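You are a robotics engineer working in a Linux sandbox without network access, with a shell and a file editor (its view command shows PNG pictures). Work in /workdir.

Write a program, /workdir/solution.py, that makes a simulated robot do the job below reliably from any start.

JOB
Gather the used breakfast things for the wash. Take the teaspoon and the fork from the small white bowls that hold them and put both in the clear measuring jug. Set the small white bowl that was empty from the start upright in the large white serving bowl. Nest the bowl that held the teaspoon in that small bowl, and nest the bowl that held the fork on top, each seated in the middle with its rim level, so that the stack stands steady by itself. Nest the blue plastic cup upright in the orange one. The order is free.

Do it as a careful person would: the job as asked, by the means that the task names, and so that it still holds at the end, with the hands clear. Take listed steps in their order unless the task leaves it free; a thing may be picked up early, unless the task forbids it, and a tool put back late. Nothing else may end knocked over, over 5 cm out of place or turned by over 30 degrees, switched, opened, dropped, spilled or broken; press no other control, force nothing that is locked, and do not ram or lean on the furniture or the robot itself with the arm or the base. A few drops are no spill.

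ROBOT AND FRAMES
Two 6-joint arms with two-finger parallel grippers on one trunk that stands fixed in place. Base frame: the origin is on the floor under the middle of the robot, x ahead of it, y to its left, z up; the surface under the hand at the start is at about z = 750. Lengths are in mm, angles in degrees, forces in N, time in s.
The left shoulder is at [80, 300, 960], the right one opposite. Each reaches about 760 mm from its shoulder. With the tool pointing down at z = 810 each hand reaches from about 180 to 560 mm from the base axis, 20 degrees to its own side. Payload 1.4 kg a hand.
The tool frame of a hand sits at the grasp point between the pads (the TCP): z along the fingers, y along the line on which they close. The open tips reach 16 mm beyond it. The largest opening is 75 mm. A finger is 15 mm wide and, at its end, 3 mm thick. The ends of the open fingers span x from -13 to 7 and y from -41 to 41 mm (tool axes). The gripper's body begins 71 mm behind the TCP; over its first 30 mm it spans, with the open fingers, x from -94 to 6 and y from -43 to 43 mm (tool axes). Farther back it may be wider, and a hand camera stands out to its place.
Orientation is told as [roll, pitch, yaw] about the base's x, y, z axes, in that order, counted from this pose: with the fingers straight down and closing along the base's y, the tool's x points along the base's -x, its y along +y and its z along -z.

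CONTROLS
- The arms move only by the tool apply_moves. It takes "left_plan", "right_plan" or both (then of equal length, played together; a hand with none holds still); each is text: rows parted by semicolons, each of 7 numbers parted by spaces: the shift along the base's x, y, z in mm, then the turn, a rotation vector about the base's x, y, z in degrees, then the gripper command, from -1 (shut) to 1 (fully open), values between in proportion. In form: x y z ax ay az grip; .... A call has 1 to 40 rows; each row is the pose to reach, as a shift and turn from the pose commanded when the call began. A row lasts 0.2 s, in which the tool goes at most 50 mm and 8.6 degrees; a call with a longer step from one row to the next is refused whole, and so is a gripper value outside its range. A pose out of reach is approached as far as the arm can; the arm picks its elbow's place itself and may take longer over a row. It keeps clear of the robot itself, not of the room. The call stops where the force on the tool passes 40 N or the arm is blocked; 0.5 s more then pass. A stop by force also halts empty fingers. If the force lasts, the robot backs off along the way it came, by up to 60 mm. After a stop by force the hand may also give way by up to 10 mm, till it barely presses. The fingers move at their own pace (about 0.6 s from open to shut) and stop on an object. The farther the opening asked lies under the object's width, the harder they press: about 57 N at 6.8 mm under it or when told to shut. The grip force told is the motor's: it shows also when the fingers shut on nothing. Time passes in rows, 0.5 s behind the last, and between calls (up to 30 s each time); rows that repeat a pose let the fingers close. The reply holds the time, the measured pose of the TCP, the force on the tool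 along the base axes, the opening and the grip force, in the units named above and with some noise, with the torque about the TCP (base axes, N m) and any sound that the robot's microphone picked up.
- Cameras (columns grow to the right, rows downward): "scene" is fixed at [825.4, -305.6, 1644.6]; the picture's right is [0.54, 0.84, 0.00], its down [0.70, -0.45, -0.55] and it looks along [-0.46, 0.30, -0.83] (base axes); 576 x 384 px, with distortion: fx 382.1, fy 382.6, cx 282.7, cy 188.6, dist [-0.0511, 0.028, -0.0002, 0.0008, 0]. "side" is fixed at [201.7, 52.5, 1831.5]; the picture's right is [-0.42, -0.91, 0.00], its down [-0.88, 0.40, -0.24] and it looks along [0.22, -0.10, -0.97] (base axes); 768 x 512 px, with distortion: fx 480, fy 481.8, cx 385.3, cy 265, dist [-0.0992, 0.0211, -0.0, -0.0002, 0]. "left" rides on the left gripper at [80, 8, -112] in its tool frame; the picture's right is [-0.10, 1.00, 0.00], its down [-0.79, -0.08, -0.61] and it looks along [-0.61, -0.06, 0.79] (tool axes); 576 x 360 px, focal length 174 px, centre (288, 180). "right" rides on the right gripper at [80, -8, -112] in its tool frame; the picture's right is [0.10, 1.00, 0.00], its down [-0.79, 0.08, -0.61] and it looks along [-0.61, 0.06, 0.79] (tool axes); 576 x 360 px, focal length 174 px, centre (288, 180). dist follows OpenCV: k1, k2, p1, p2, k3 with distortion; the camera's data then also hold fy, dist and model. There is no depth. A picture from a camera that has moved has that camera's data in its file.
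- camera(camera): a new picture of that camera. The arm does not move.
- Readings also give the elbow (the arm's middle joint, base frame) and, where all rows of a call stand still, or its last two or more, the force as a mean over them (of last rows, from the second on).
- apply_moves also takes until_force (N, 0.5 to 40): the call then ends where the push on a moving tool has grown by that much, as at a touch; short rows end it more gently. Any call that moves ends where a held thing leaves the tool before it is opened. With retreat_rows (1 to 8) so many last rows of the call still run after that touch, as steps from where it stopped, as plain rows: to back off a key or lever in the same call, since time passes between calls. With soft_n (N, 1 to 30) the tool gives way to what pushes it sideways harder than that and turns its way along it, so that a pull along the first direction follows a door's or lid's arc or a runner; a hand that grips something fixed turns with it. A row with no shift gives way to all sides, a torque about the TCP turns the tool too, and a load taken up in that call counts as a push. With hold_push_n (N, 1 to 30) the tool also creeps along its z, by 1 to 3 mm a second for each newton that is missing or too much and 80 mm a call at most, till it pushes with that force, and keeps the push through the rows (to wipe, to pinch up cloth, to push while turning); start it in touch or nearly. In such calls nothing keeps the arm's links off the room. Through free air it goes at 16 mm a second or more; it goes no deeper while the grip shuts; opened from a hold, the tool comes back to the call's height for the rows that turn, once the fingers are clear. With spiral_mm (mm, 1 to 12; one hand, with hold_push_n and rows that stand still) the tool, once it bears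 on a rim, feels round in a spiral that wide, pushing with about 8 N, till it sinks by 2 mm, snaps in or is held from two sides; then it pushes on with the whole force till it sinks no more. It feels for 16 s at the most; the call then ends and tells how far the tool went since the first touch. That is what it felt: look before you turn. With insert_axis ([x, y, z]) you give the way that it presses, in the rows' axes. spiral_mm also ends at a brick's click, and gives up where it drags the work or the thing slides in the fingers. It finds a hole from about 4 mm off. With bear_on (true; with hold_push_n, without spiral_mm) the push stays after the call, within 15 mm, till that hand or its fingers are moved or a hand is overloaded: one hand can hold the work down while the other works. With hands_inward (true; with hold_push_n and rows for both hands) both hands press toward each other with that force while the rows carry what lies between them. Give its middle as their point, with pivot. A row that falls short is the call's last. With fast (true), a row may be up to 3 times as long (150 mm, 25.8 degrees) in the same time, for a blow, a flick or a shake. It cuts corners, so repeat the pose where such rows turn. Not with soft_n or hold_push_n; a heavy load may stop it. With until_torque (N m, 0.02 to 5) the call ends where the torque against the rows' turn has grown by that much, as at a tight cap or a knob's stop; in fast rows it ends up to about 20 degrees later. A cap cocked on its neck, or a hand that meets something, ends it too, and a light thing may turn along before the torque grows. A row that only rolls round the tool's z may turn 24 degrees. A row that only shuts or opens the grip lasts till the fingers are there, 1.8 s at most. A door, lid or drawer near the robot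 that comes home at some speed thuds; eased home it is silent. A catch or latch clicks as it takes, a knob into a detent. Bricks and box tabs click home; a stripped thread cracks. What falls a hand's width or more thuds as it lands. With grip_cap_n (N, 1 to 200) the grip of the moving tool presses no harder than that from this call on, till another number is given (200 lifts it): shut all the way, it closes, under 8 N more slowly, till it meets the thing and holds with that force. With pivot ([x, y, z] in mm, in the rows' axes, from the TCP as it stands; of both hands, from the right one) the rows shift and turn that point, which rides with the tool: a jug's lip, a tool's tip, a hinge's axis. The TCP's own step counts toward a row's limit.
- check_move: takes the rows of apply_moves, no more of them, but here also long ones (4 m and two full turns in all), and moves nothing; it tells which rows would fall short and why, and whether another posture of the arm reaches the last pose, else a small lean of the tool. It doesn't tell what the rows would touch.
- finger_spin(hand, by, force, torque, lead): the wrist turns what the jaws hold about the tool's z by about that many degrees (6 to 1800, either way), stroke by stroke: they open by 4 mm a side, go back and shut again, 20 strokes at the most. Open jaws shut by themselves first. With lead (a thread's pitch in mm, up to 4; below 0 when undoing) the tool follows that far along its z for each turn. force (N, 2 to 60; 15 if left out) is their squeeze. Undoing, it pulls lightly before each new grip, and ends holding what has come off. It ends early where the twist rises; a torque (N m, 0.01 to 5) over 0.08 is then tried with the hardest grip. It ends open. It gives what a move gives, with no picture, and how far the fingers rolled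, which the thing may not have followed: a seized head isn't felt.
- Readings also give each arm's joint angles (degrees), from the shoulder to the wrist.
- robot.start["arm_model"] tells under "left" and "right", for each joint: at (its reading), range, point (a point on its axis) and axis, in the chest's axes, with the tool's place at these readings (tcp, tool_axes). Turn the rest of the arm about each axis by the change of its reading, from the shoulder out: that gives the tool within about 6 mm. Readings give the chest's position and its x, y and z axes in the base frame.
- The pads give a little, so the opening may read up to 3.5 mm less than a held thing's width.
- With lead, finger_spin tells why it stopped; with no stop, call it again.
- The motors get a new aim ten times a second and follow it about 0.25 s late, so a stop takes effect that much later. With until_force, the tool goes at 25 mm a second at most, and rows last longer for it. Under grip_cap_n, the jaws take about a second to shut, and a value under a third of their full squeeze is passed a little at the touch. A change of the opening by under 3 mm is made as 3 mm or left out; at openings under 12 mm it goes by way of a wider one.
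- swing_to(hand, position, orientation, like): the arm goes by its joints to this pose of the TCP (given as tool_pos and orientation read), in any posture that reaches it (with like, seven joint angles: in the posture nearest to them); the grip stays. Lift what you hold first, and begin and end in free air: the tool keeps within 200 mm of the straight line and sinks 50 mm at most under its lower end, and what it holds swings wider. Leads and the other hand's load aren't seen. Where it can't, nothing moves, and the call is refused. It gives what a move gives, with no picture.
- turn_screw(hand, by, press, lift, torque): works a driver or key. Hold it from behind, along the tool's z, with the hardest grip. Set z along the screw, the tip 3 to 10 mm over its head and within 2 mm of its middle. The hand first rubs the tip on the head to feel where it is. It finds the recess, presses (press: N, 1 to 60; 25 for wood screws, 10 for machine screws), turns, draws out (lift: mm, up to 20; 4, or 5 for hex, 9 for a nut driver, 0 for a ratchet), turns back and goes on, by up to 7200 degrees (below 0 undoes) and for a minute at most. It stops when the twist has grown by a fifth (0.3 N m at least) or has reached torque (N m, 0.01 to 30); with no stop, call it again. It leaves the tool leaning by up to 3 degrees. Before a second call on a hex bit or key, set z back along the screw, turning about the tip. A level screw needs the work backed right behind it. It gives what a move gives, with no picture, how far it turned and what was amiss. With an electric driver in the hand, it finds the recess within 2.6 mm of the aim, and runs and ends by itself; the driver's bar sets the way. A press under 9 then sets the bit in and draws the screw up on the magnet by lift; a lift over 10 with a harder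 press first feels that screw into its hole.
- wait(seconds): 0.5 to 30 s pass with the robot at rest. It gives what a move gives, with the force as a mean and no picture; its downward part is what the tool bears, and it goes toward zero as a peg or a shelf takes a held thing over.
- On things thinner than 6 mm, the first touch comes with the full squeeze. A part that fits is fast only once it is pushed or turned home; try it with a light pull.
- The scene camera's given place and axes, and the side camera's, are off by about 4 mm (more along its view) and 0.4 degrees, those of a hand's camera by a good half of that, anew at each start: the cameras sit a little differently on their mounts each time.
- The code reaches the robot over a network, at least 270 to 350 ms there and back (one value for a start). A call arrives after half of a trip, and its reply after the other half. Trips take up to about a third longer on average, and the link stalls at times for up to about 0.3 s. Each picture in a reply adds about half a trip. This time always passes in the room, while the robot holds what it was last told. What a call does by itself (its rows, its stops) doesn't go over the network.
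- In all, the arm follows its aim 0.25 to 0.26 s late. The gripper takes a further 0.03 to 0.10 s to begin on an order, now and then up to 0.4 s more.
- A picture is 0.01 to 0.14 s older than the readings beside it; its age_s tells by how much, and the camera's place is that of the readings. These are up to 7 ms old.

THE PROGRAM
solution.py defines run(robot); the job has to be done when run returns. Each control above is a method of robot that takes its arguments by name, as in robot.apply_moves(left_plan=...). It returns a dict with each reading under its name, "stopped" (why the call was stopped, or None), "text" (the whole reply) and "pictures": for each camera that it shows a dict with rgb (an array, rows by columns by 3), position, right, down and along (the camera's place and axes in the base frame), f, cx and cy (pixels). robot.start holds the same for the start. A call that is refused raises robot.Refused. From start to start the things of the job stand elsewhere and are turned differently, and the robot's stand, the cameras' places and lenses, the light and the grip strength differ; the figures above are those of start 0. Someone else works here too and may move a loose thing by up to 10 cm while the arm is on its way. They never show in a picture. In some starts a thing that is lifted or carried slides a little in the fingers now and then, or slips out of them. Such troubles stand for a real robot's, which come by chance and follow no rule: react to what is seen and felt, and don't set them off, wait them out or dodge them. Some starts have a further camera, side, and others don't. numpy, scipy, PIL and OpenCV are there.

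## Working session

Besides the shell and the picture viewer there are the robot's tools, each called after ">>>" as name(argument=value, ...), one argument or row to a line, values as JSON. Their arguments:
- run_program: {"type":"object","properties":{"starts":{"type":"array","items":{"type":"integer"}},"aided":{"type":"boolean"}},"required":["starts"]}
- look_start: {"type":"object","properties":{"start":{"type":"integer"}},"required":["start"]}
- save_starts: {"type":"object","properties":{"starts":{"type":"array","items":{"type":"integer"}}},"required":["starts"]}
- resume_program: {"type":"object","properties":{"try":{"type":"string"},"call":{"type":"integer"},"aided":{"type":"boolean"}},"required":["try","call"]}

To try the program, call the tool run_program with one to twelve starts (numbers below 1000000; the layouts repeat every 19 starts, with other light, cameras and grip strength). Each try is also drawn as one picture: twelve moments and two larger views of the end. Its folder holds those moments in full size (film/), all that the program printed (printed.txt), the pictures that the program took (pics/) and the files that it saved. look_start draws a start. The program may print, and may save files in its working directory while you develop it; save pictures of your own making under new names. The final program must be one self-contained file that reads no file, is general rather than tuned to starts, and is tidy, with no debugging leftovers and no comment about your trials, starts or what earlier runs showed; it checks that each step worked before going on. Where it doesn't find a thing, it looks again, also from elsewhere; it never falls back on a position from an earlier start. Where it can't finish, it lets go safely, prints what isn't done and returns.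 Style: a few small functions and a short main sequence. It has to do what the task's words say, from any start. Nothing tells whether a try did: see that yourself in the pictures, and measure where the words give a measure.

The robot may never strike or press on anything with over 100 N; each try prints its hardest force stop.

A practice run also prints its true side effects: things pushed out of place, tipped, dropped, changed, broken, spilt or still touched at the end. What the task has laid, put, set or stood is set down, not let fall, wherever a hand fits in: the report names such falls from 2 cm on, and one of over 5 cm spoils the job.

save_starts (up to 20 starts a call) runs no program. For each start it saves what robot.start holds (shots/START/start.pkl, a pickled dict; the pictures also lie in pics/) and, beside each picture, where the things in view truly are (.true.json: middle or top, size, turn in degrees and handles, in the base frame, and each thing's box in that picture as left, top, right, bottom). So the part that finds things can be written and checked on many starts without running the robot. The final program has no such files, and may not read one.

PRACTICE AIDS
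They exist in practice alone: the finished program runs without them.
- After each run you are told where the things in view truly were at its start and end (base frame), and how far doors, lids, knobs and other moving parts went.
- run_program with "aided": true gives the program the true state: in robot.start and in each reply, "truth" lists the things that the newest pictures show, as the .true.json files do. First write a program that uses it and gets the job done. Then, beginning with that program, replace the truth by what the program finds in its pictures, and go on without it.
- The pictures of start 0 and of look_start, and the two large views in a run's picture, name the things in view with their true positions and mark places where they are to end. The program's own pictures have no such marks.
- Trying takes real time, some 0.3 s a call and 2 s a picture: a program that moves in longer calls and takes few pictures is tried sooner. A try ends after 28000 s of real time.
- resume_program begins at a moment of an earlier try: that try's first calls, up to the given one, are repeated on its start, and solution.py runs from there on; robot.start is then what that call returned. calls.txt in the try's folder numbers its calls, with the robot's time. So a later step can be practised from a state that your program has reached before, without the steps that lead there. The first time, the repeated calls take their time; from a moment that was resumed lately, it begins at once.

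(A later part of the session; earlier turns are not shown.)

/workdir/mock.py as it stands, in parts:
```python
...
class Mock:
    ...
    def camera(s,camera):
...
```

View /workdir/runs/044_start144/film.png

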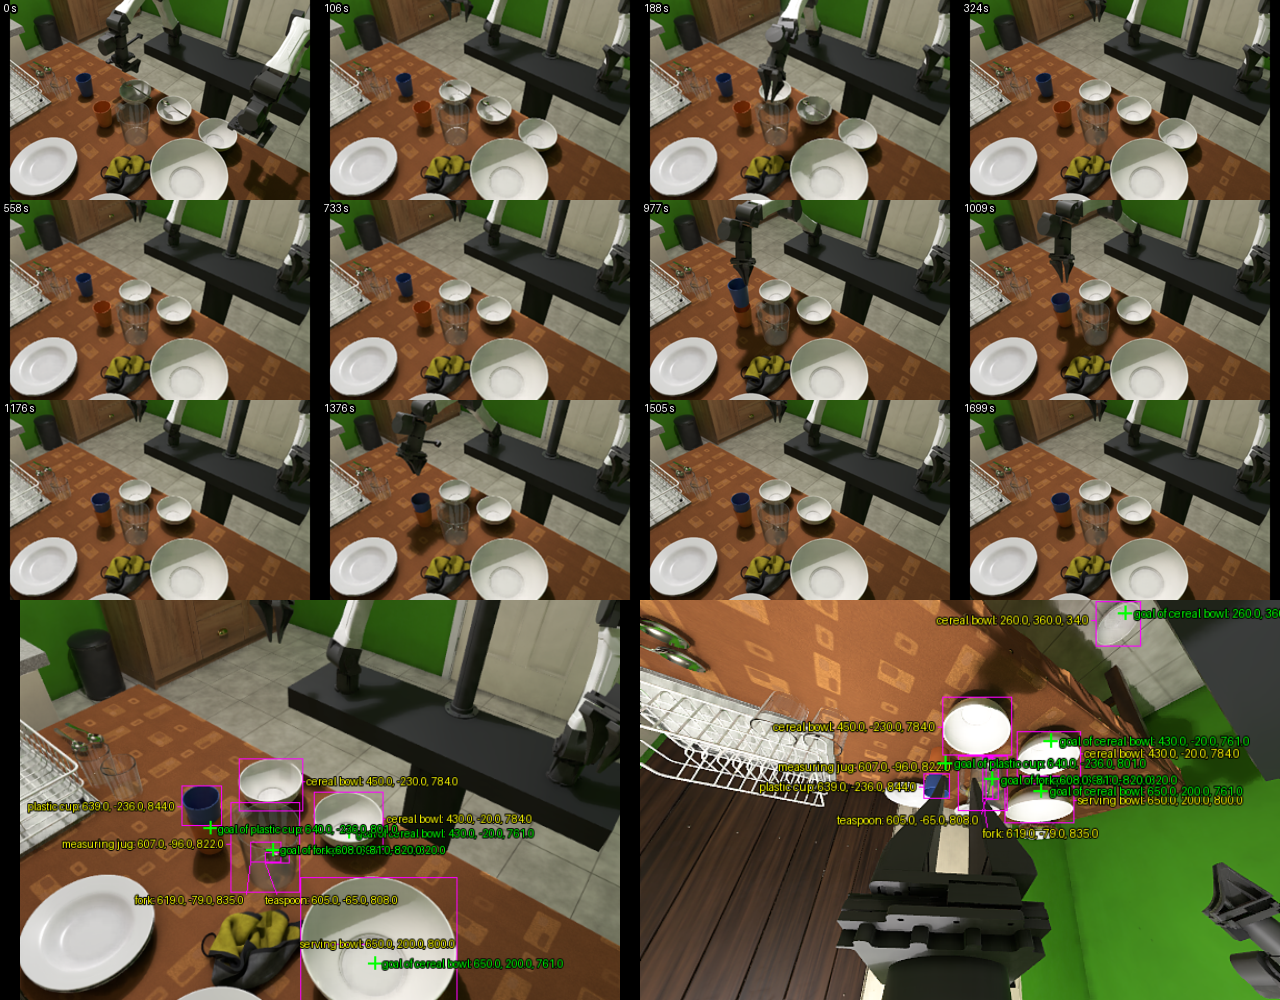

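```bash
cd /workdir; sed -n 195,330p runs/044_start144/calls.txt | awk '{printf "%s:%s:%s  ", $1,$2,substr($4,1,3)}'; echo; ls runs/044_start144/pics | grep png | sed -n 150,300p | tr '\n' ' '; cat mont.py
```

```text
195:323.9:app  196:324.2:cam  197:324.6:cam  198:325.1:cam  199:325.5:cam  200:332.7:app  201:333.7:app  202:334.0:cam  203:335.8:app  204:336.8:app  205:337.0:cam  206:339.2:app  207:340.2:app  208:340.5:cam  209:342.2:app  210:343.2:app  211:343.5:cam  212:345.2:app  213:347.0:app  214:348.0:app  215:348.4:cam  216:348.8:cam  217:349.3:cam  218:352.9:app  219:354.5:app  220:355.5:app  221:356.5:app  222:357.5:app  223:361.8:app  224:362.8:app  225:363.1:cam  226:363.5:cam  227:364.0:cam  228:364.4:cam  229:369.1:app  230:370.1:app  231:370.4:cam  232:373.2:app  233:374.2:app  234:374.5:cam  235:399.1:app  236:400.1:app  237:402.8:app  238:403.8:app  239:404.1:cam  240:408.8:app  241:409.8:app  242:413.9:app  243:414.9:app  244:415.2:cam  245:420.9:app  246:421.8:app  247:422.1:cam  248:428.0:app  249:429.0:app  250:432.4:app  251:433.4:app  252:433.7:cam  253:440.4:app  254:441.4:app  255:446.0:app  256:447.0:app  257:447.3:cam  258:454.6:app  259:455.6:app  260:455.9:cam  261:460.5:app  262:461.5:app  263:461.8:cam  264:462.2:cam  265:462.7:cam  266:463.1:cam  267:467.9:app  268:468.8:app  269:469.1:cam  270:471.9:app  271:472.9:app  272:473.2:cam  273:497.0:app  274:498.0:app  275:500.7:app  276:501.6:app  277:501.9:cam  278:506.7:app  279:507.7:app  280:511.8:app  281:512.8:app  282:513.1:cam  283:518.9:app  284:519.9:app  285:520.1:cam  286:525.9:app  287:526.9:app  288:530.4:app  289:531.4:app  290:531.7:cam  291:538.6:app  292:539.6:app  293:544.1:app  294:545.1:app  295:545.4:cam  296:552.3:app  297:553.2:app  298:553.5:cam  299:558.0:app  300:559.0:app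  301:559.3:cam  302:559.8:cam  303:560.2:cam  304:560.6:cam  305:565.4:app  306:566.4:app  307:566.6:cam  308:569.4:app  309:570.4:app  310:570.7:cam  311:594.0:app  312:595.0:app  313:597.7:app  314:598.7:app  315:598.9:cam  316:603.8:app  317:604.8:app  318:608.8:app  319:609.8:app  320:610.1:cam  321:616.0:app  322:617.0:app  323:617.2:cam  324:623.2:app  325:624.2:app  326:627.9:app  327:628.9:app  328:629.2:cam  329:635.9:app  330:636.9:app  
408_left.png 411_scene.png 412_side.png 413_left.png 414_right.png 417_left.png 420_left.png 426_right.png 431_left.png 434_left.png 439_right.png 445_left.png 448_left.png 451_scene.png 452_side.png 453_left.png 454_right.png 457_left.png 460_left.png 465_right.png 471_left.png 474_left.png 479_right.png 484_left.png 487_left.png 493_right.png 496_right.png 499_right.png 502_right.png 506_right.png 507_scene.png 508_side.png 513_scene.png 514_side.png 515_left.png 516_right.png 519_right.png 520_scene.png 521_side.png 524_right.png 525_scene.png 526_side.png 529_right.png 530_scene.png 531_side.png 534_right.png 535_scene.png 536_side.png 544_right.png 545_scene.png 546_side.png 549_scene.png 550_side.png 551_left.png 552_right.png 555_left.png 558_left.png 563_right.png 568_left.png 572_left.png 577_right.png 582_left.png 585_left.png 588_scene.png 589_side.png 590_left.png 591_right.png 594_left.png 597_left.png 602_right.png 607_left.png 610_left.png 616_right.png 621_left.png 624_left.png 627_scene.png 628_side.png 629_left.png 630_right.png 633_left.png 636_left.png 641_right.png 646_left.png 649_left.png 655_right.png 660_left.png 663_left.png 666_scene.png 667_side.png 668_left.png 669_right.png 672_left.png 675_left.png 680_right.png 685_left.png 688_left.png 694_right.png 699_left.png 702_left.png 705_scene.png 706_side.png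 707_left.png 708_right.png 711_left.png 714_left.png 719_right.png 724_left.png 727_left.png 732_right.png 738_left.png 741_left.png 744_scene.png 745_side.png 746_left.png 747_right.png 750_left.png 753_left.png 758_right.png 763_left.png 766_left.png 771_right.png 777_left.png 780_left.png 783_scene.png 784_side.png 785_left.png 786_right.png 789_left.png 792_left.png 797_right.png 802_left.png 805_left.png 810_right.png 815_left.png 819_left.png import sys,cv2,numpy as np
def mont(ims,cols,out,labels=None,size=None):
    ims=[cv2.imread(i) if isinstance(i,str) else i for i in ims]
    h,w=ims[0].shape[:2]
    if size: w,h=size
    ims=[cv2.resize(i,(w,h),interpolation=cv2.INTER_AREA if i.shape[1]>w else cv2.INTER_CUBIC).copy() for i in ims]
    for k,i in enumerate(ims): cv2.putText(i,str(labels[k] if labels else k),(4,18),0,0.6,(0,255,255),2)
    while len(ims)%cols: ims.append(np.zeros_like(ims[0]))
    cv2.imwrite(out,np.vstack([np.hstack(ims[r:r+cols]) for r in range(0,len(ims),cols)]))
if __name__=='__main__':
    import os
    fs=sys.argv[3:]; mont(fs,int(sys.argv[2]),sys.argv[1],[os.path.basename(f)[:-4] for f in fs])
```

```bash
cd /workdir; ls runs/044_start144/pics | grep png | awk -F_ '$1>=212 && $1<=256' | tr '\n' ' '; cd runs/044_start144/pics; fs=$(ls *.png | awk -F_ '$1>=214 && $1<=250'); python3 /workdir/mont.py /tmp/m.png 4 $fs; python3 -c "
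import cv2; i=cv2.imread('/tmp/m.png'); print(i.shape)"; ls ../film
```

```text
212_right.png 215_right.png 219_scene.png 220_side.png 221_left.png 222_right.png 225_left.png 228_left.png 231_left.png 235_left.png 239_left.png 240_scene.png 241_side.png 249_scene.png 250_side.png 251_left.png 252_right.png 255_left.png (1440, 2304, 3)
00_0s.png
01_106s.png
02_188s.png
03_324s.png
04_558s.png
05_733s.png
06_977s.png
07_1009s.png
08_1176s.png
09_1376s.png
10_1505s.png
11_1699s.png
```

View /tmp/m.png

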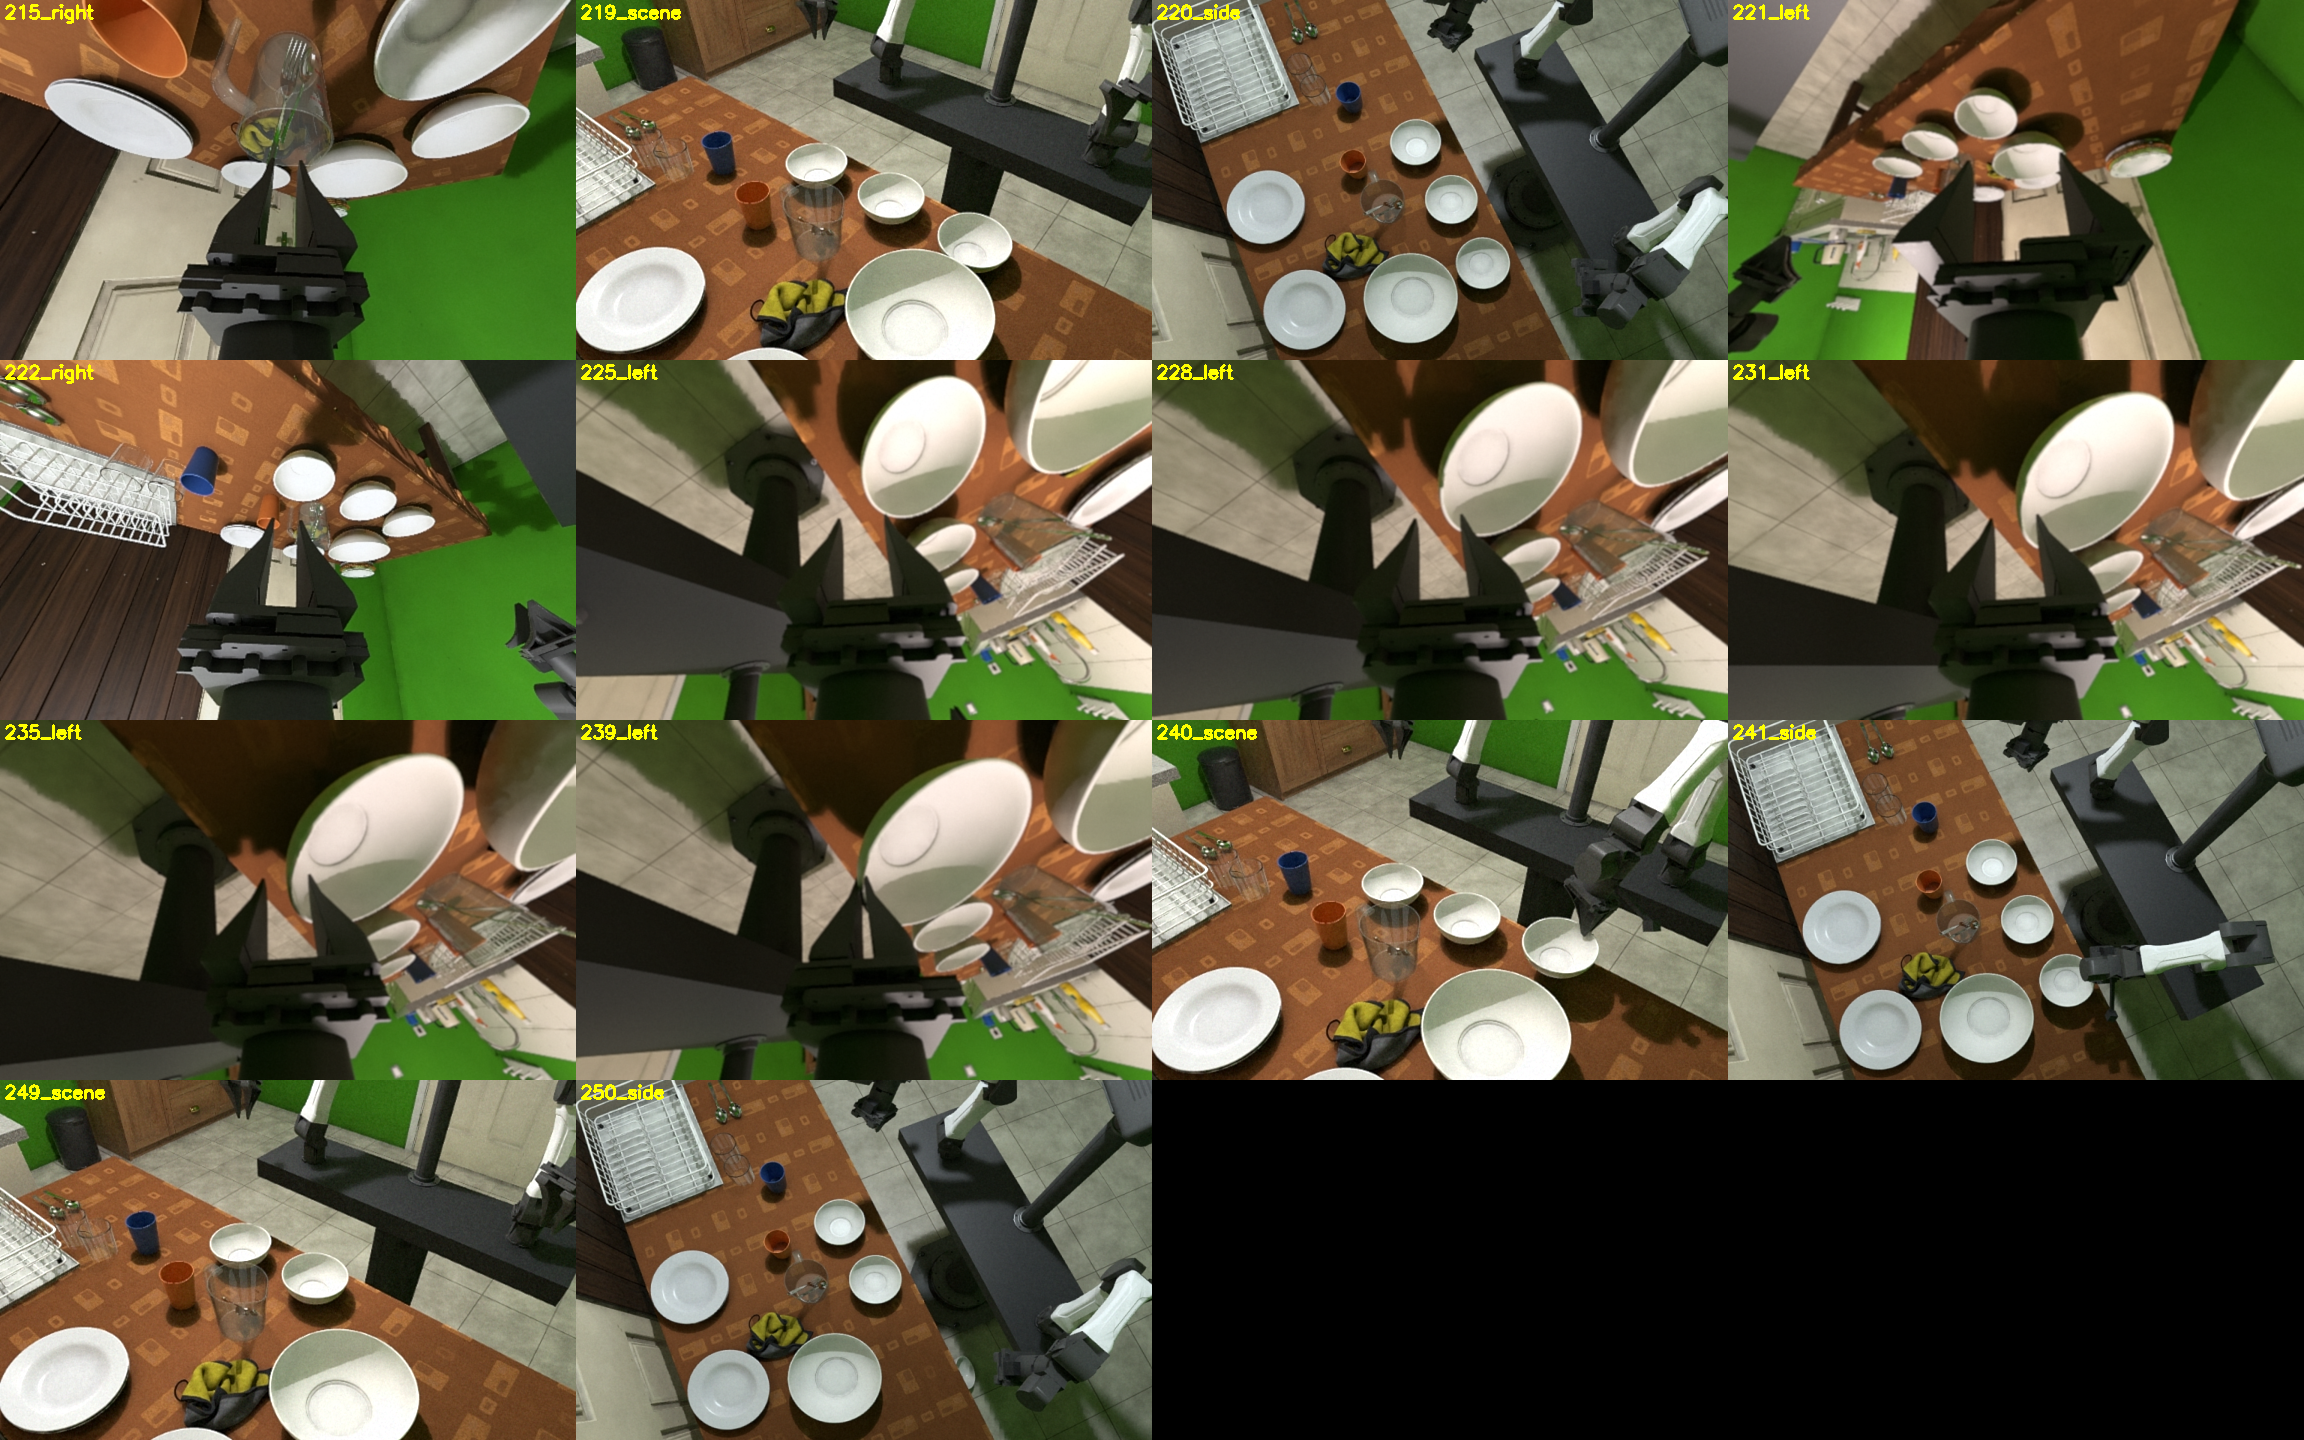

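```bash
cd /workdir; cp solution.py solution_v16.py; cat > solution.py <<'E'
def run(robot):
    print(robot.start['text'][:1800])
    for c in ('scene','side','left'):
        r=robot.camera(camera=c)
        print([(t['centre'],t.get('tilt')) for t in r.get('truth',[]) if t['name']=='cereal bowl' and 'centre' in t])
E
```

```text
(no output)
```

>>> resume_program(
  try="044_start144",
  call=218,
  aided=true,
)

```text
start 144: the program ran to its end; ended at 354 s after 3 calls; force stops 0; side effects: cereal bowl tipped; cereal bowl was dropped, not set down; picture: runs/045_start144/film.png
truly, at the start (base frame, mm): teaspoon middle [430.0, -21.0, 814.0], turned -90.0 degrees; measuring jug middle [610.0, -95.0, 822.0], turned -90.0 degrees; fork middle [450.0, -230.0, 828.0], turned -90.0 degrees; cereal bowl middle [430.0, 190.0, 784.0], turned -90.0 degrees; serving bowl middle [650.0, 200.0, 800.0], turned -90.0 degrees; cereal bowl middle [430.0, -20.0, 784.0], turned -90.0 degrees; cereal bowl top [430.0, 190.0, 758.0], turned -90.0 degrees; cereal bowl middle [450.0, -230.0, 784.0], turned -90.0 degrees; bowl top [430.0, -20.0, 758.0], turned -90.0 degrees; plastic cup middle [570.0, -454.0, 800.0], turned 86.0 degrees; plastic beaker top [641.0, -236.0, 754.0], turned -89.0 degrees; plastic cup middle [641.0, -236.0, 800.0], turned -89.0 degrees; tumbler middle [660.0, -525.0, 796.0], turned -90.0 degrees; tumbler middle [672.0, -618.0, 796.0], turned -90.0 degrees
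truly, at the end (base frame, mm): teaspoon middle [605.0, -65.0, 808.0], turned -157.0 degrees; measuring jug middle [607.0, -96.0, 822.0], turned -93.0 degrees; fork middle [619.0, -79.0, 835.0], turned -156.0 degrees; cereal bowl middle [307.0, 376.0, 48.0], turned -120.0 degrees; serving bowl middle [650.0, 200.0, 800.0], turned -90.0 degrees; cereal bowl middle [430.0, -20.0, 784.0], turned -90.0 degrees; cereal bowl top [288.0, 376.0, 31.0], turned -120.0 degrees; cereal bowl middle [450.0, -230.0, 784.0], turned -90.0 degrees; bowl top [430.0, -20.0, 758.0], turned -90.0 degrees; plastic cup middle [570.0, -454.0, 800.0], turned 86.0 degrees; plastic beaker top [641.0, -236.0, 754.0], turned -89.0 degrees
time: 352.9
left_tool_pos: [353.6, 212.4, 911.0]
left_orientation: [18.7, -12.0, -110.9]
left_ft_force: [0.1, 1.7, -1.3]
left_torque: [-0.03, 0.01, 0.05]
left_opening: 0.0
left_grasp_force: 38.8
left_joint angles: [18.1, -6.8, 0.0, 128.5, 39.7, 77.8, -88.8]
left_elbow: [49.0, 303.1, 1221.9]
right_tool_pos: [278.6, -365.0, 1071.9]
right_orientation: [-2.2, -29.6, 25.3]
right_ft_force: [1.6, 0.4, -0.6]
right_torque: [-0.05, 0.02, -0.06]
right_opening: 20.0
right_grasp_force: 0.2
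right_joint angles: [-23.9, -19.4, 0.0, 100.4, 77.0, 69.6, -44.6]
right_elbow: [-2.0, -273.0, 1209.2]
left joints allow a turn about the tool's z of: [20.0, -220.0]
chest position: [0.1, -0.1, 960.1]
chest axes: [[1.0, 0.0, 0.0], [0.0, 1.0, 0.0], [0.0, 0.0, 1.0]]
stopped in row 4 (left hand): the held thing left the tool; the commanded pose is now the measured one
[([131.0, 259.0, 118.0], 105), ([430.0, -20.0, 784.0], 0), ([450.0, -230.0, 784.0], 0)]
[([297.0, 381.0, 52.0], 48), ([430.0, -20.0, 784.0], 0), ([450.0, -230.0, 784.0], 0)]
[([214.0, 409.0, 48.0], 47), ([430.0, -20.0, 784.0], 0), ([450.0, -230.0, 784.0], 0)]
```

```bash
cd /workdir; cp solution_v16.py solution.py; grep -l "left the tool\|not in the fingers\|slid in" runs/*/dbg.txt | while read f; do echo "== $f"; grep -n "left the tool\|not in the fingers\|slid in" $f | cut -c1-150 | head -3; done 2>/dev/null | tail -120; ls runs | wc -l
```

```text
100:72 TROUBLE the fork is not in the fingers
496:414 TROUBLE the teaspoon's bowl is not in the fingers
== runs/028_start51/dbg.txt
89:77 TROUBLE the blue cup is not in the fingers
== runs/028_start52/dbg.txt
89:73 TROUBLE the blue cup is not in the fingers
== runs/028_start53/dbg.txt
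94:76 TROUBLE the teaspoon is not in the fingers
196:146 TROUBLE the blue cup is not in the fingers
== runs/028_start54/dbg.txt
87:74 TROUBLE the fork is not in the fingers
== runs/028_start55/dbg.txt
88:71 TROUBLE the teaspoon is not in the fingers
== runs/028_start56/dbg.txt
92:75 TROUBLE the fork is not in the fingers
== runs/029_start63/dbg.txt
235:217 STOP stopped in row 5 (left hand): the held thing left the tool; the commanded pose is now the measured one
236:217 TROUBLE the empty bowl is not in the fingers
== runs/031_start71/dbg.txt
89:59 STOP stopped in row 6 (right hand): the held thing left the tool; the commanded pose is now the measured one
90:59 TROUBLE the blue cup is not in the fingers
== runs/031_start72/dbg.txt
92:77 TROUBLE the blue cup is not in the fingers
== runs/031_start73/dbg.txt
233:208 TROUBLE the empty bowl is not in the fingers
348:327 TROUBLE the teaspoon's bowl is not in the fingers
== runs/031_start74/dbg.txt
290:264 TROUBLE the teaspoon's bowl is not in the fingers
411:391 TROUBLE the fork's bowl is not in the fingers
== runs/031_start75/dbg.txt
96:79 TROUBLE the teaspoon is not in the fingers
== runs/031_start76/dbg.txt
89:72 TROUBLE the teaspoon is not in the fingers
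== runs/032_start77/dbg.txt
92:73 TROUBLE the blue cup is not in the fingers
== runs/032_start78/dbg.txt
93:77 TROUBLE the blue cup is not in the fingers
== runs/032_start79/dbg.txt
93:74 TROUBLE the teaspoon is not in the fingers
724:581 TROUBLE the teaspoon is not in the fingers
1023:823 TROUBLE the teaspoon is not in the fingers
== runs/032_start80/dbg.txt
96:75 TROUBLE the fork is not in the fingers
157:124 TROUBLE the teaspoon is not in the fingers
== runs/032_start81/dbg.txt
103:83 TROUBLE the blue cup is not in the fingers
== runs/032_start82/dbg.txt
91:72 TROUBLE the fork is not in the fingers
== runs/033_start79/dbg.txt
95:76 TROUBLE the teaspoon is not in the fingers
== runs/033_start81/dbg.txt
95:79 TROUBLE the blue cup is not in the fingers
== runs/033_start83/dbg.txt
93:74 TROUBLE the fork is not in the fingers
== runs/033_start84/dbg.txt
92:76 TROUBLE the teaspoon is not in the fingers
== runs/033_start85/dbg.txt
89:71 TROUBLE the fork is not in the fingers
== runs/033_start86/dbg.txt
90:71 TROUBLE the teaspoon is not in the fingers
== runs/034_start87/dbg.txt
88:76 TROUBLE the empty bowl slid in the fingers
121:118 TROUBLE the empty bowl is not in the fingers
== runs/034_start88/dbg.txt
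92:74 TROUBLE the empty bowl is not in the fingers
== runs/034_start89/dbg.txt
102:84 TROUBLE the empty bowl is not in the fingers
== runs/034_start90/dbg.txt
220:218 TROUBLE the teaspoon's bowl is not in the fingers
== runs/034_start91/dbg.txt
216:197 TROUBLE the teaspoon's bowl is not in the fingers
== runs/034_start92/dbg.txt
222:199 TROUBLE the teaspoon's bowl is not in the fingers
== runs/035_start88/dbg.txt
97:78 TROUBLE the empty bowl is not in the fingers
== runs/035_start89/dbg.txt
97:79 TROUBLE the empty bowl is not in the fingers
== runs/035_start90/dbg.txt
236:238 TROUBLE the teaspoon's bowl is not in the fingers
== runs/035_start91/dbg.txt
244:216 STOP stopped in row 4 (left hand): the held thing left the tool; the commanded pose is now the measured one
245:216 TROUBLE the teaspoon's bowl is not in the fingers
== runs/035_start92/dbg.txt
235:212 STOP stopped in row 3 (left hand): the held thing left the tool; the commanded pose is now the measured one
236:212 TROUBLE the teaspoon's bowl is not in the fingers
== runs/036_start102/dbg.txt
234:218 STOP stopped in row 5 (left hand): the held thing left the tool; the commanded pose is now the measured one
235:218 TROUBLE the empty bowl is not in the fingers
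== runs/036_start104/dbg.txt
239:205 STOP stopped in row 4 (left hand): the held thing left the tool; the commanded pose is now the measured one
240:205 TROUBLE the empty bowl is not in the fingers
== runs/041_start120/dbg.txt
111:98 TROUBLE the fork is not in the fingers
278:255 TROUBLE the teaspoon is not in the fingers
== runs/041_start121/dbg.txt
110:92 TROUBLE the fork is not in the fingers
271:236 TROUBLE the teaspoon is not in the fingers
== runs/041_start122/dbg.txt
109:91 TROUBLE the fork is not in the fingers
262:235 TROUBLE the teaspoon is not in the fingers
363:319 TROUBLE the teaspoon is not in the fingers
== runs/041_start123/dbg.txt
117:100 TROUBLE the fork is not in the fingers
277:251 TROUBLE the teaspoon is not in the fingers
== runs/041_start124/dbg.txt
110:91 TROUBLE the fork is not in the fingers
381:329 TROUBLE the teaspoon is not in the fingers
== runs/041_start125/dbg.txt
113:94 TROUBLE the fork is not in the fingers
272:239 TROUBLE the teaspoon is not in the fingers
== runs/042_start122/dbg.txt
93:75 TROUBLE the teaspoon is not in the fingers
== runs/042_start124/dbg.txt
92:75 TROUBLE the fork is not in the fingers
== runs/042_start125/dbg.txt
100:81 TROUBLE the teaspoon is not in the fingers
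== runs/042_start126/dbg.txt
92:80 TROUBLE the fork is not in the fingers
== runs/042_start127/dbg.txt
94:75 TROUBLE the teaspoon is not in the fingers
190
```

```bash
cd /workdir; sed -n 60,140p wrap.py; cat sab.py; grep -n "trace(" prog.py | cut -c1-190
```

```text
    except Exception: say(traceback.format_exc()[-1500:]); print('EXCEPTION',traceback.format_exc()[-200:])
    import resource; say('cpu',time.process_time()-t0,'MB',resource.getrusage(0).ru_maxrss//1000)
    summary(spy)
    pickle.dump(dict(start=robot.start,items=ITEMS,moves=MOVES,side=side),open('log.pkl','wb'))

def summary(spy):
    out=open('dbg.txt').read()
    print('calls',G['calls'],'BAD',out.count('BAD'),'stops',out.count('STOP'),'|',' '.join(l.replace('TROUBLE the','')[:48] for l in out.split('\n') if 'TROUBLE' in l)[:260])

def sabotage(start):
    """sab.py: SAB={start:[(name,dx,dy,dz,yaw[,tilt[,'t']])]}: let the thing fall after it was taken ('t': offsets from its seat)"""
    import sab
    todo=list(sab.SAB.get(start,[])); take=P.take; bring=P.bring
    def take2(w,thing,target):
        take(w,thing,target); ev=next((e for e in todo if e[0]==thing.name),None)
        if getattr(sab,'INSPECT',0) and isinstance(thing,P.Utensil) and not thing.upset:
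            keep=thing.hold(); P.inspect(w,thing); thing.roll(0); p,ax=thing.arm.pose(); thing.lay(p-ax@keep[1].T@keep[0],ax@keep[1].T,thing.arm)
            if ev: P.park(w,but=thing.arm); p,ax=P.tool_pose(keep,*thing.home); P.travel(w,thing.arm,p+85*P.UP,ax)
        if ev and len(ev)>6:
            todo.remove(ev); a=thing.arm; off,sa,ways,_=thing.seats(target,a)
            b=(P.rate_seats(w,a,thing,target,thing.hold())-2*P.length(P.turn_between(thing.axes,sa))).argmax()
            p,ax=P.tool_pose(thing.hold(),target.centre+off[b],P.about(P.Y,float(ev[5]))@sa[b])
            P.travel(w,a,p+ways[b]+[ev[1],ev[2],0],ax); w.look(*w.stands,*w.arms); thing.inside=target
            a.line(p+ev[1:4],ax); say('SABOTAGE',*ev); a.jaws(15); a.line(a.pose()[0]+40*P.UP); a.jaws(0)
        elif ev:
            todo.remove(ev); a=thing.arm; p,ax=P.tool_pose(thing.hold(),*thing.home); ax=P.about(P.UP,float(ev[4]))@ax
            if len(ev)>5: ax=ax@P.about(P.X,float(ev[5]))
            a.line(a.pose()[0]+max(0,ev[3]-50)*P.UP+(60*P.UP if abs(ev[1])+abs(ev[2])>100 else 0)); h=max(a.pose()[0][2]-p[2],ev[3]); a.line(p+[ev[1],ev[2],h],ax); a.line(p+ev[1:4],ax); say('SABOTAGE',*ev); a.jaws(22); a.line(a.pose()[0]+30*P.UP); a.jaws(0)
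    def bring2(w,thing,target):
        if thing.name in sab.SKIP or (start in getattr(sab,'ONLY',{}) and thing.name not in sab.ONLY[start]):
            if isinstance(thing,P.Utensil): thing.inside=None
            return True
        return bring(w,thing,target)
    P.take=take2; P.bring=bring2
SKIP=[]
SAB={}
54:def trace(*a):
263:            trace("moving", np.degrees(self.q[2]))
818:        trace("shows", vessel.name, shares[0], seen[0], shares.max() / shares[0])
909:        trace("roll", utensil.name, roll, *matches[roll][:2])
956:    trace("travel", detours[cost.argmin()], gap[cost.argmin()].min(), miss[cost.argmin()].max())
980:    trace("closely", tilt[best], distance[best])
996:        trace("found", vessel.name, share, centre, vessel.centre)
1014:    trace("fallen", share, centre, axes[:, 2], [v.name for v in below])
1020:            trace("fallen", share, centre, axes[:, 2])
1033:        trace("in jug", utensil.name, share, centre)
1064:    trace("track", utensil.name, _, matched[0] / (seen[0] + 0.15), centre, centre - utensil.centre, np.degrees(np.arcsin(axes[2, 0])))
1075:    trace("swing", utensil.name, share, swing)
1086:    trace("inspected", utensil.name, share, arm.opening, centre - utensil.centre, np.degrees(turn_between(utensil.axes, axes)))
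1132:            trace("cutlery", utensil.name, *found[utensil, bowl][:2])
1146:    trace("glass", share, centre)
1207:    trace("grip", best[0].name, best_score, best[1][0], np.degrees(np.arcsin(best[1][1][0, 2])))
1232:        trace("to", gap, arm.pose()[0] - place - gap * way)
1235:    trace("at", arm.pose()[0] - place)
1248:        trace("lifted", share, thing.hold()[0] - hold[0], swung)
1273:            trace("off", gap, miss, np.degrees(thing.axes[:2, 2]), share)
1289:    trace("seat", scores.argmax(), scores.max())
1318:        trace("end", thing.centre - target.centre, np.degrees(thing.axes[:2, 2]))
1369:    trace("state", thing.name, thing.centre - target.centre, np.degrees(thing.axes[:2, 2]))
1387:            trace("TROUBLE", trouble)
1402:            trace("STEP", thing.name)
```

```bash
cd /workdir; for f in $(grep -l "left the tool" runs/*/dbg.txt); do echo "== $f"; n=$(grep -n "left the tool" $f | head -1 | cut -d: -f1); sed -n "$((n-9)),$((n+8))p" $f | grep -v "shows\|travel" | grep "left the\|lifted\| T \|look le\|look ri\|TROUBLE" | cut -c1-170; done 2>/dev/null | head -150
```

```text
== runs/013_start4/dbg.txt
15       T teasp[380,29,814] y-90 t1 z807
17 STOP stopped in row 5 (left hand): the held thing left the tool; the commanded pose is now the measured one
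17 TROUBLE stopped in row 5 (left hand): the held thing left the tool; the commanded pose is now the measured one
== runs/024_start7/dbg.txt
219    look le [373.9 164.2 851.8] d [-0.1 -0.8 -0.4] o 26.1 0.82
222    look le [377.  168.7 834.8] d [-0.1 -0.4 -0.5] o 26.1 0.86
224 STOP stopped in row 5 (left hand): the held thing left the tool; the commanded pose is now the measured one
224 TROUBLE the teaspoon is not in the fingers
231       T teasp[381,136,807] y-89 t46 z750
== runs/025_start36/dbg.txt
290    look le [384.   36.2 814.7] d [-0.  -0.1 -0.4] o 36.0 0.91
294       T cerea[414,-6,793] y-92 t19 z727
296    look le [380.5  39.9 857.9] d [0.3 0.5 0.2] o 4.2 0.92 h0.19 sc 0.85 h0.34 si 0.86 h0.21
299 STOP stopped in row 14 (left hand): the held thing left the tool; the commanded pose is now the measured one
299 TROUBLE the teaspoon's bowl is not in the fingers
302       T cerea[654,208,792] y-90 t0 z758 cerea[648,211,821] y-41 t5 z779
== runs/027_start48/dbg.txt
323    look le [400.8   3.7 813.1] d [-0.   0.3 -0.2] o 36.5 0.85
327       T cerea[380,-60,815] y-91 t2 z777
329    look le [398.5   8.3 847.5] d [-0.2 -0.8 -2. ] o 5.0 0.91 h0.92 sc 0.82 h0.95 si 0.82 h0.99
329 lifted 0.97 [-4.9  5.2 -0.3] 2.2
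332 STOP stopped in row 4 (left hand): the held thing left the tool; the commanded pose is now the measured one
332 TROUBLE the teaspoon's bowl is not in the fingers
335       T cerea[384,35,784] y-79 t0 z750
== runs/027_start50/dbg.txt
69       T fork[673,-104,1059] y24 t116 z966 cerea[454,-231,784] y-87 t0 z750
72 STOP stopped in row 1 (right hand): the held thing left the tool; the commanded pose is now the measured one
72 TROUBLE the fork is not in the fingers
75       T fork[769,-13,765] y128 t179 z753
== runs/029_start63/dbg.txt
208    look le [406.1 210.3 814.4] d [-0.1  0.3  0.1] o 35.9 0.87
212       T cerea[391,145,818] y-82 t4 z777
214    look le [406.9 212.1 852.2] d [ 0.2 -0.8 -0.7] o 3.5 0.78 h0.88 sc 0.83 h0.73 si 0.87 h0.99
214 lifted 0.90 [-3.6  9.1  1.7] 3.4
217 STOP stopped in row 5 (left hand): the held thing left the tool; the commanded pose is now the measured one
217 TROUBLE the empty bowl is not in the fingers
220       T cerea[416,252,784] y-56 t0 z750
== runs/031_start71/dbg.txt
51    look ri [ 591.4 -221.   888.1] d [ 0.1  2.2 -0.8] o 36.0 0.73
54    look ri [ 593.8 -225.   866.4] d [-0.1  0.1  1.1] o 36.0 0.76
57    look ri [ 593.9 -225.5  846.1] d [ 0.3 -0.  -0.2] o 36.0 0.69
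59 STOP stopped in row 6 (right hand): the held thing left the tool; the commanded pose is now the measured one
59 TROUBLE the blue cup is not in the fingers
66       T plast[644,-270,783] y50 t85 z728
== runs/035_start91/dbg.txt
204       T cerea[434,89,817] y-88 t3 z778
205    look le [460.9 153.1 851.4] d [-0.4  0.1 -1.3] o 4.6 0.83 h0.90 sc 0.79 h0.96
205 lifted 0.94 [-5.2  2.5  1.6] 2.5
210       T cerea[570,231,895] y5 t4 z855
216 STOP stopped in row 4 (left hand): the held thing left the tool; the commanded pose is now the measured one
216 TROUBLE the teaspoon's bowl is not in the fingers
219       T cerea[578,251,873] y26 t30 z802
224    look le [568.6 243.7 946.1] d [0.1 1.3 1.6] o 19.8 0.69
== runs/035_start92/dbg.txt
200       T cerea[441,84,818] y-77 t3 z778
201    look le [465.3 151.7 852.4] d [ 0.2 -0.2 -1.7] o 4.3 0.83 h0.84 sc 0.84 h0.93
201 lifted 0.90 [-1.6  6.5  2.7] 3.6
206       T cerea[529,200,899] y13 t4 z859
212 STOP stopped in row 3 (left hand): the held thing left the tool; the commanded pose is now the measured one
212 TROUBLE the teaspoon's bowl is not in the fingers
215       T cerea[491,209,796] y19 t28 z726
== runs/036_start102/dbg.txt
210    look le [388.  380.  857.7] d [0.  0.7 0.1] o 35.9 0.84
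213    look le [392.7 373.2 831.4] d [-0.2 -0.1  0.4] o 35.9 0.80
216    look le [390.3 366.3 815.6] d [-0.   0.1  0.1] o 35.9 0.77
218 STOP stopped in row 5 (left hand): the held thing left the tool; the commanded pose is now the measured one
218 TROUBLE the empty bowl is not in the fingers
225       T cerea[381,295,784] y-90 t0 z750
== runs/036_start104/dbg.txt
196    look le [352.6 294.1 832.5] d [-0.4 -0.8  0.4] o 36.4 0.75
199    look le [358.1 296.7 815. ] d [-0.3  0.2  0.2] o 36.4 0.76
203       T cerea[409,289,817] y-91 t3 z778
204    look le [344.6 297.1 852.2] d [ 0.1  0.7 -1. ] o 3.6 0.81 h0.89 sc 0.87 h0.96
204 lifted 0.94 [-3.8 -3.3  0.9] 4.2
205 STOP stopped in row 4 (left hand): the held thing left the tool; the commanded pose is now the measured one
205 TROUBLE the empty bowl is not in the fingers
212       T cerea[350,287,784] y-83 t0 z750
```

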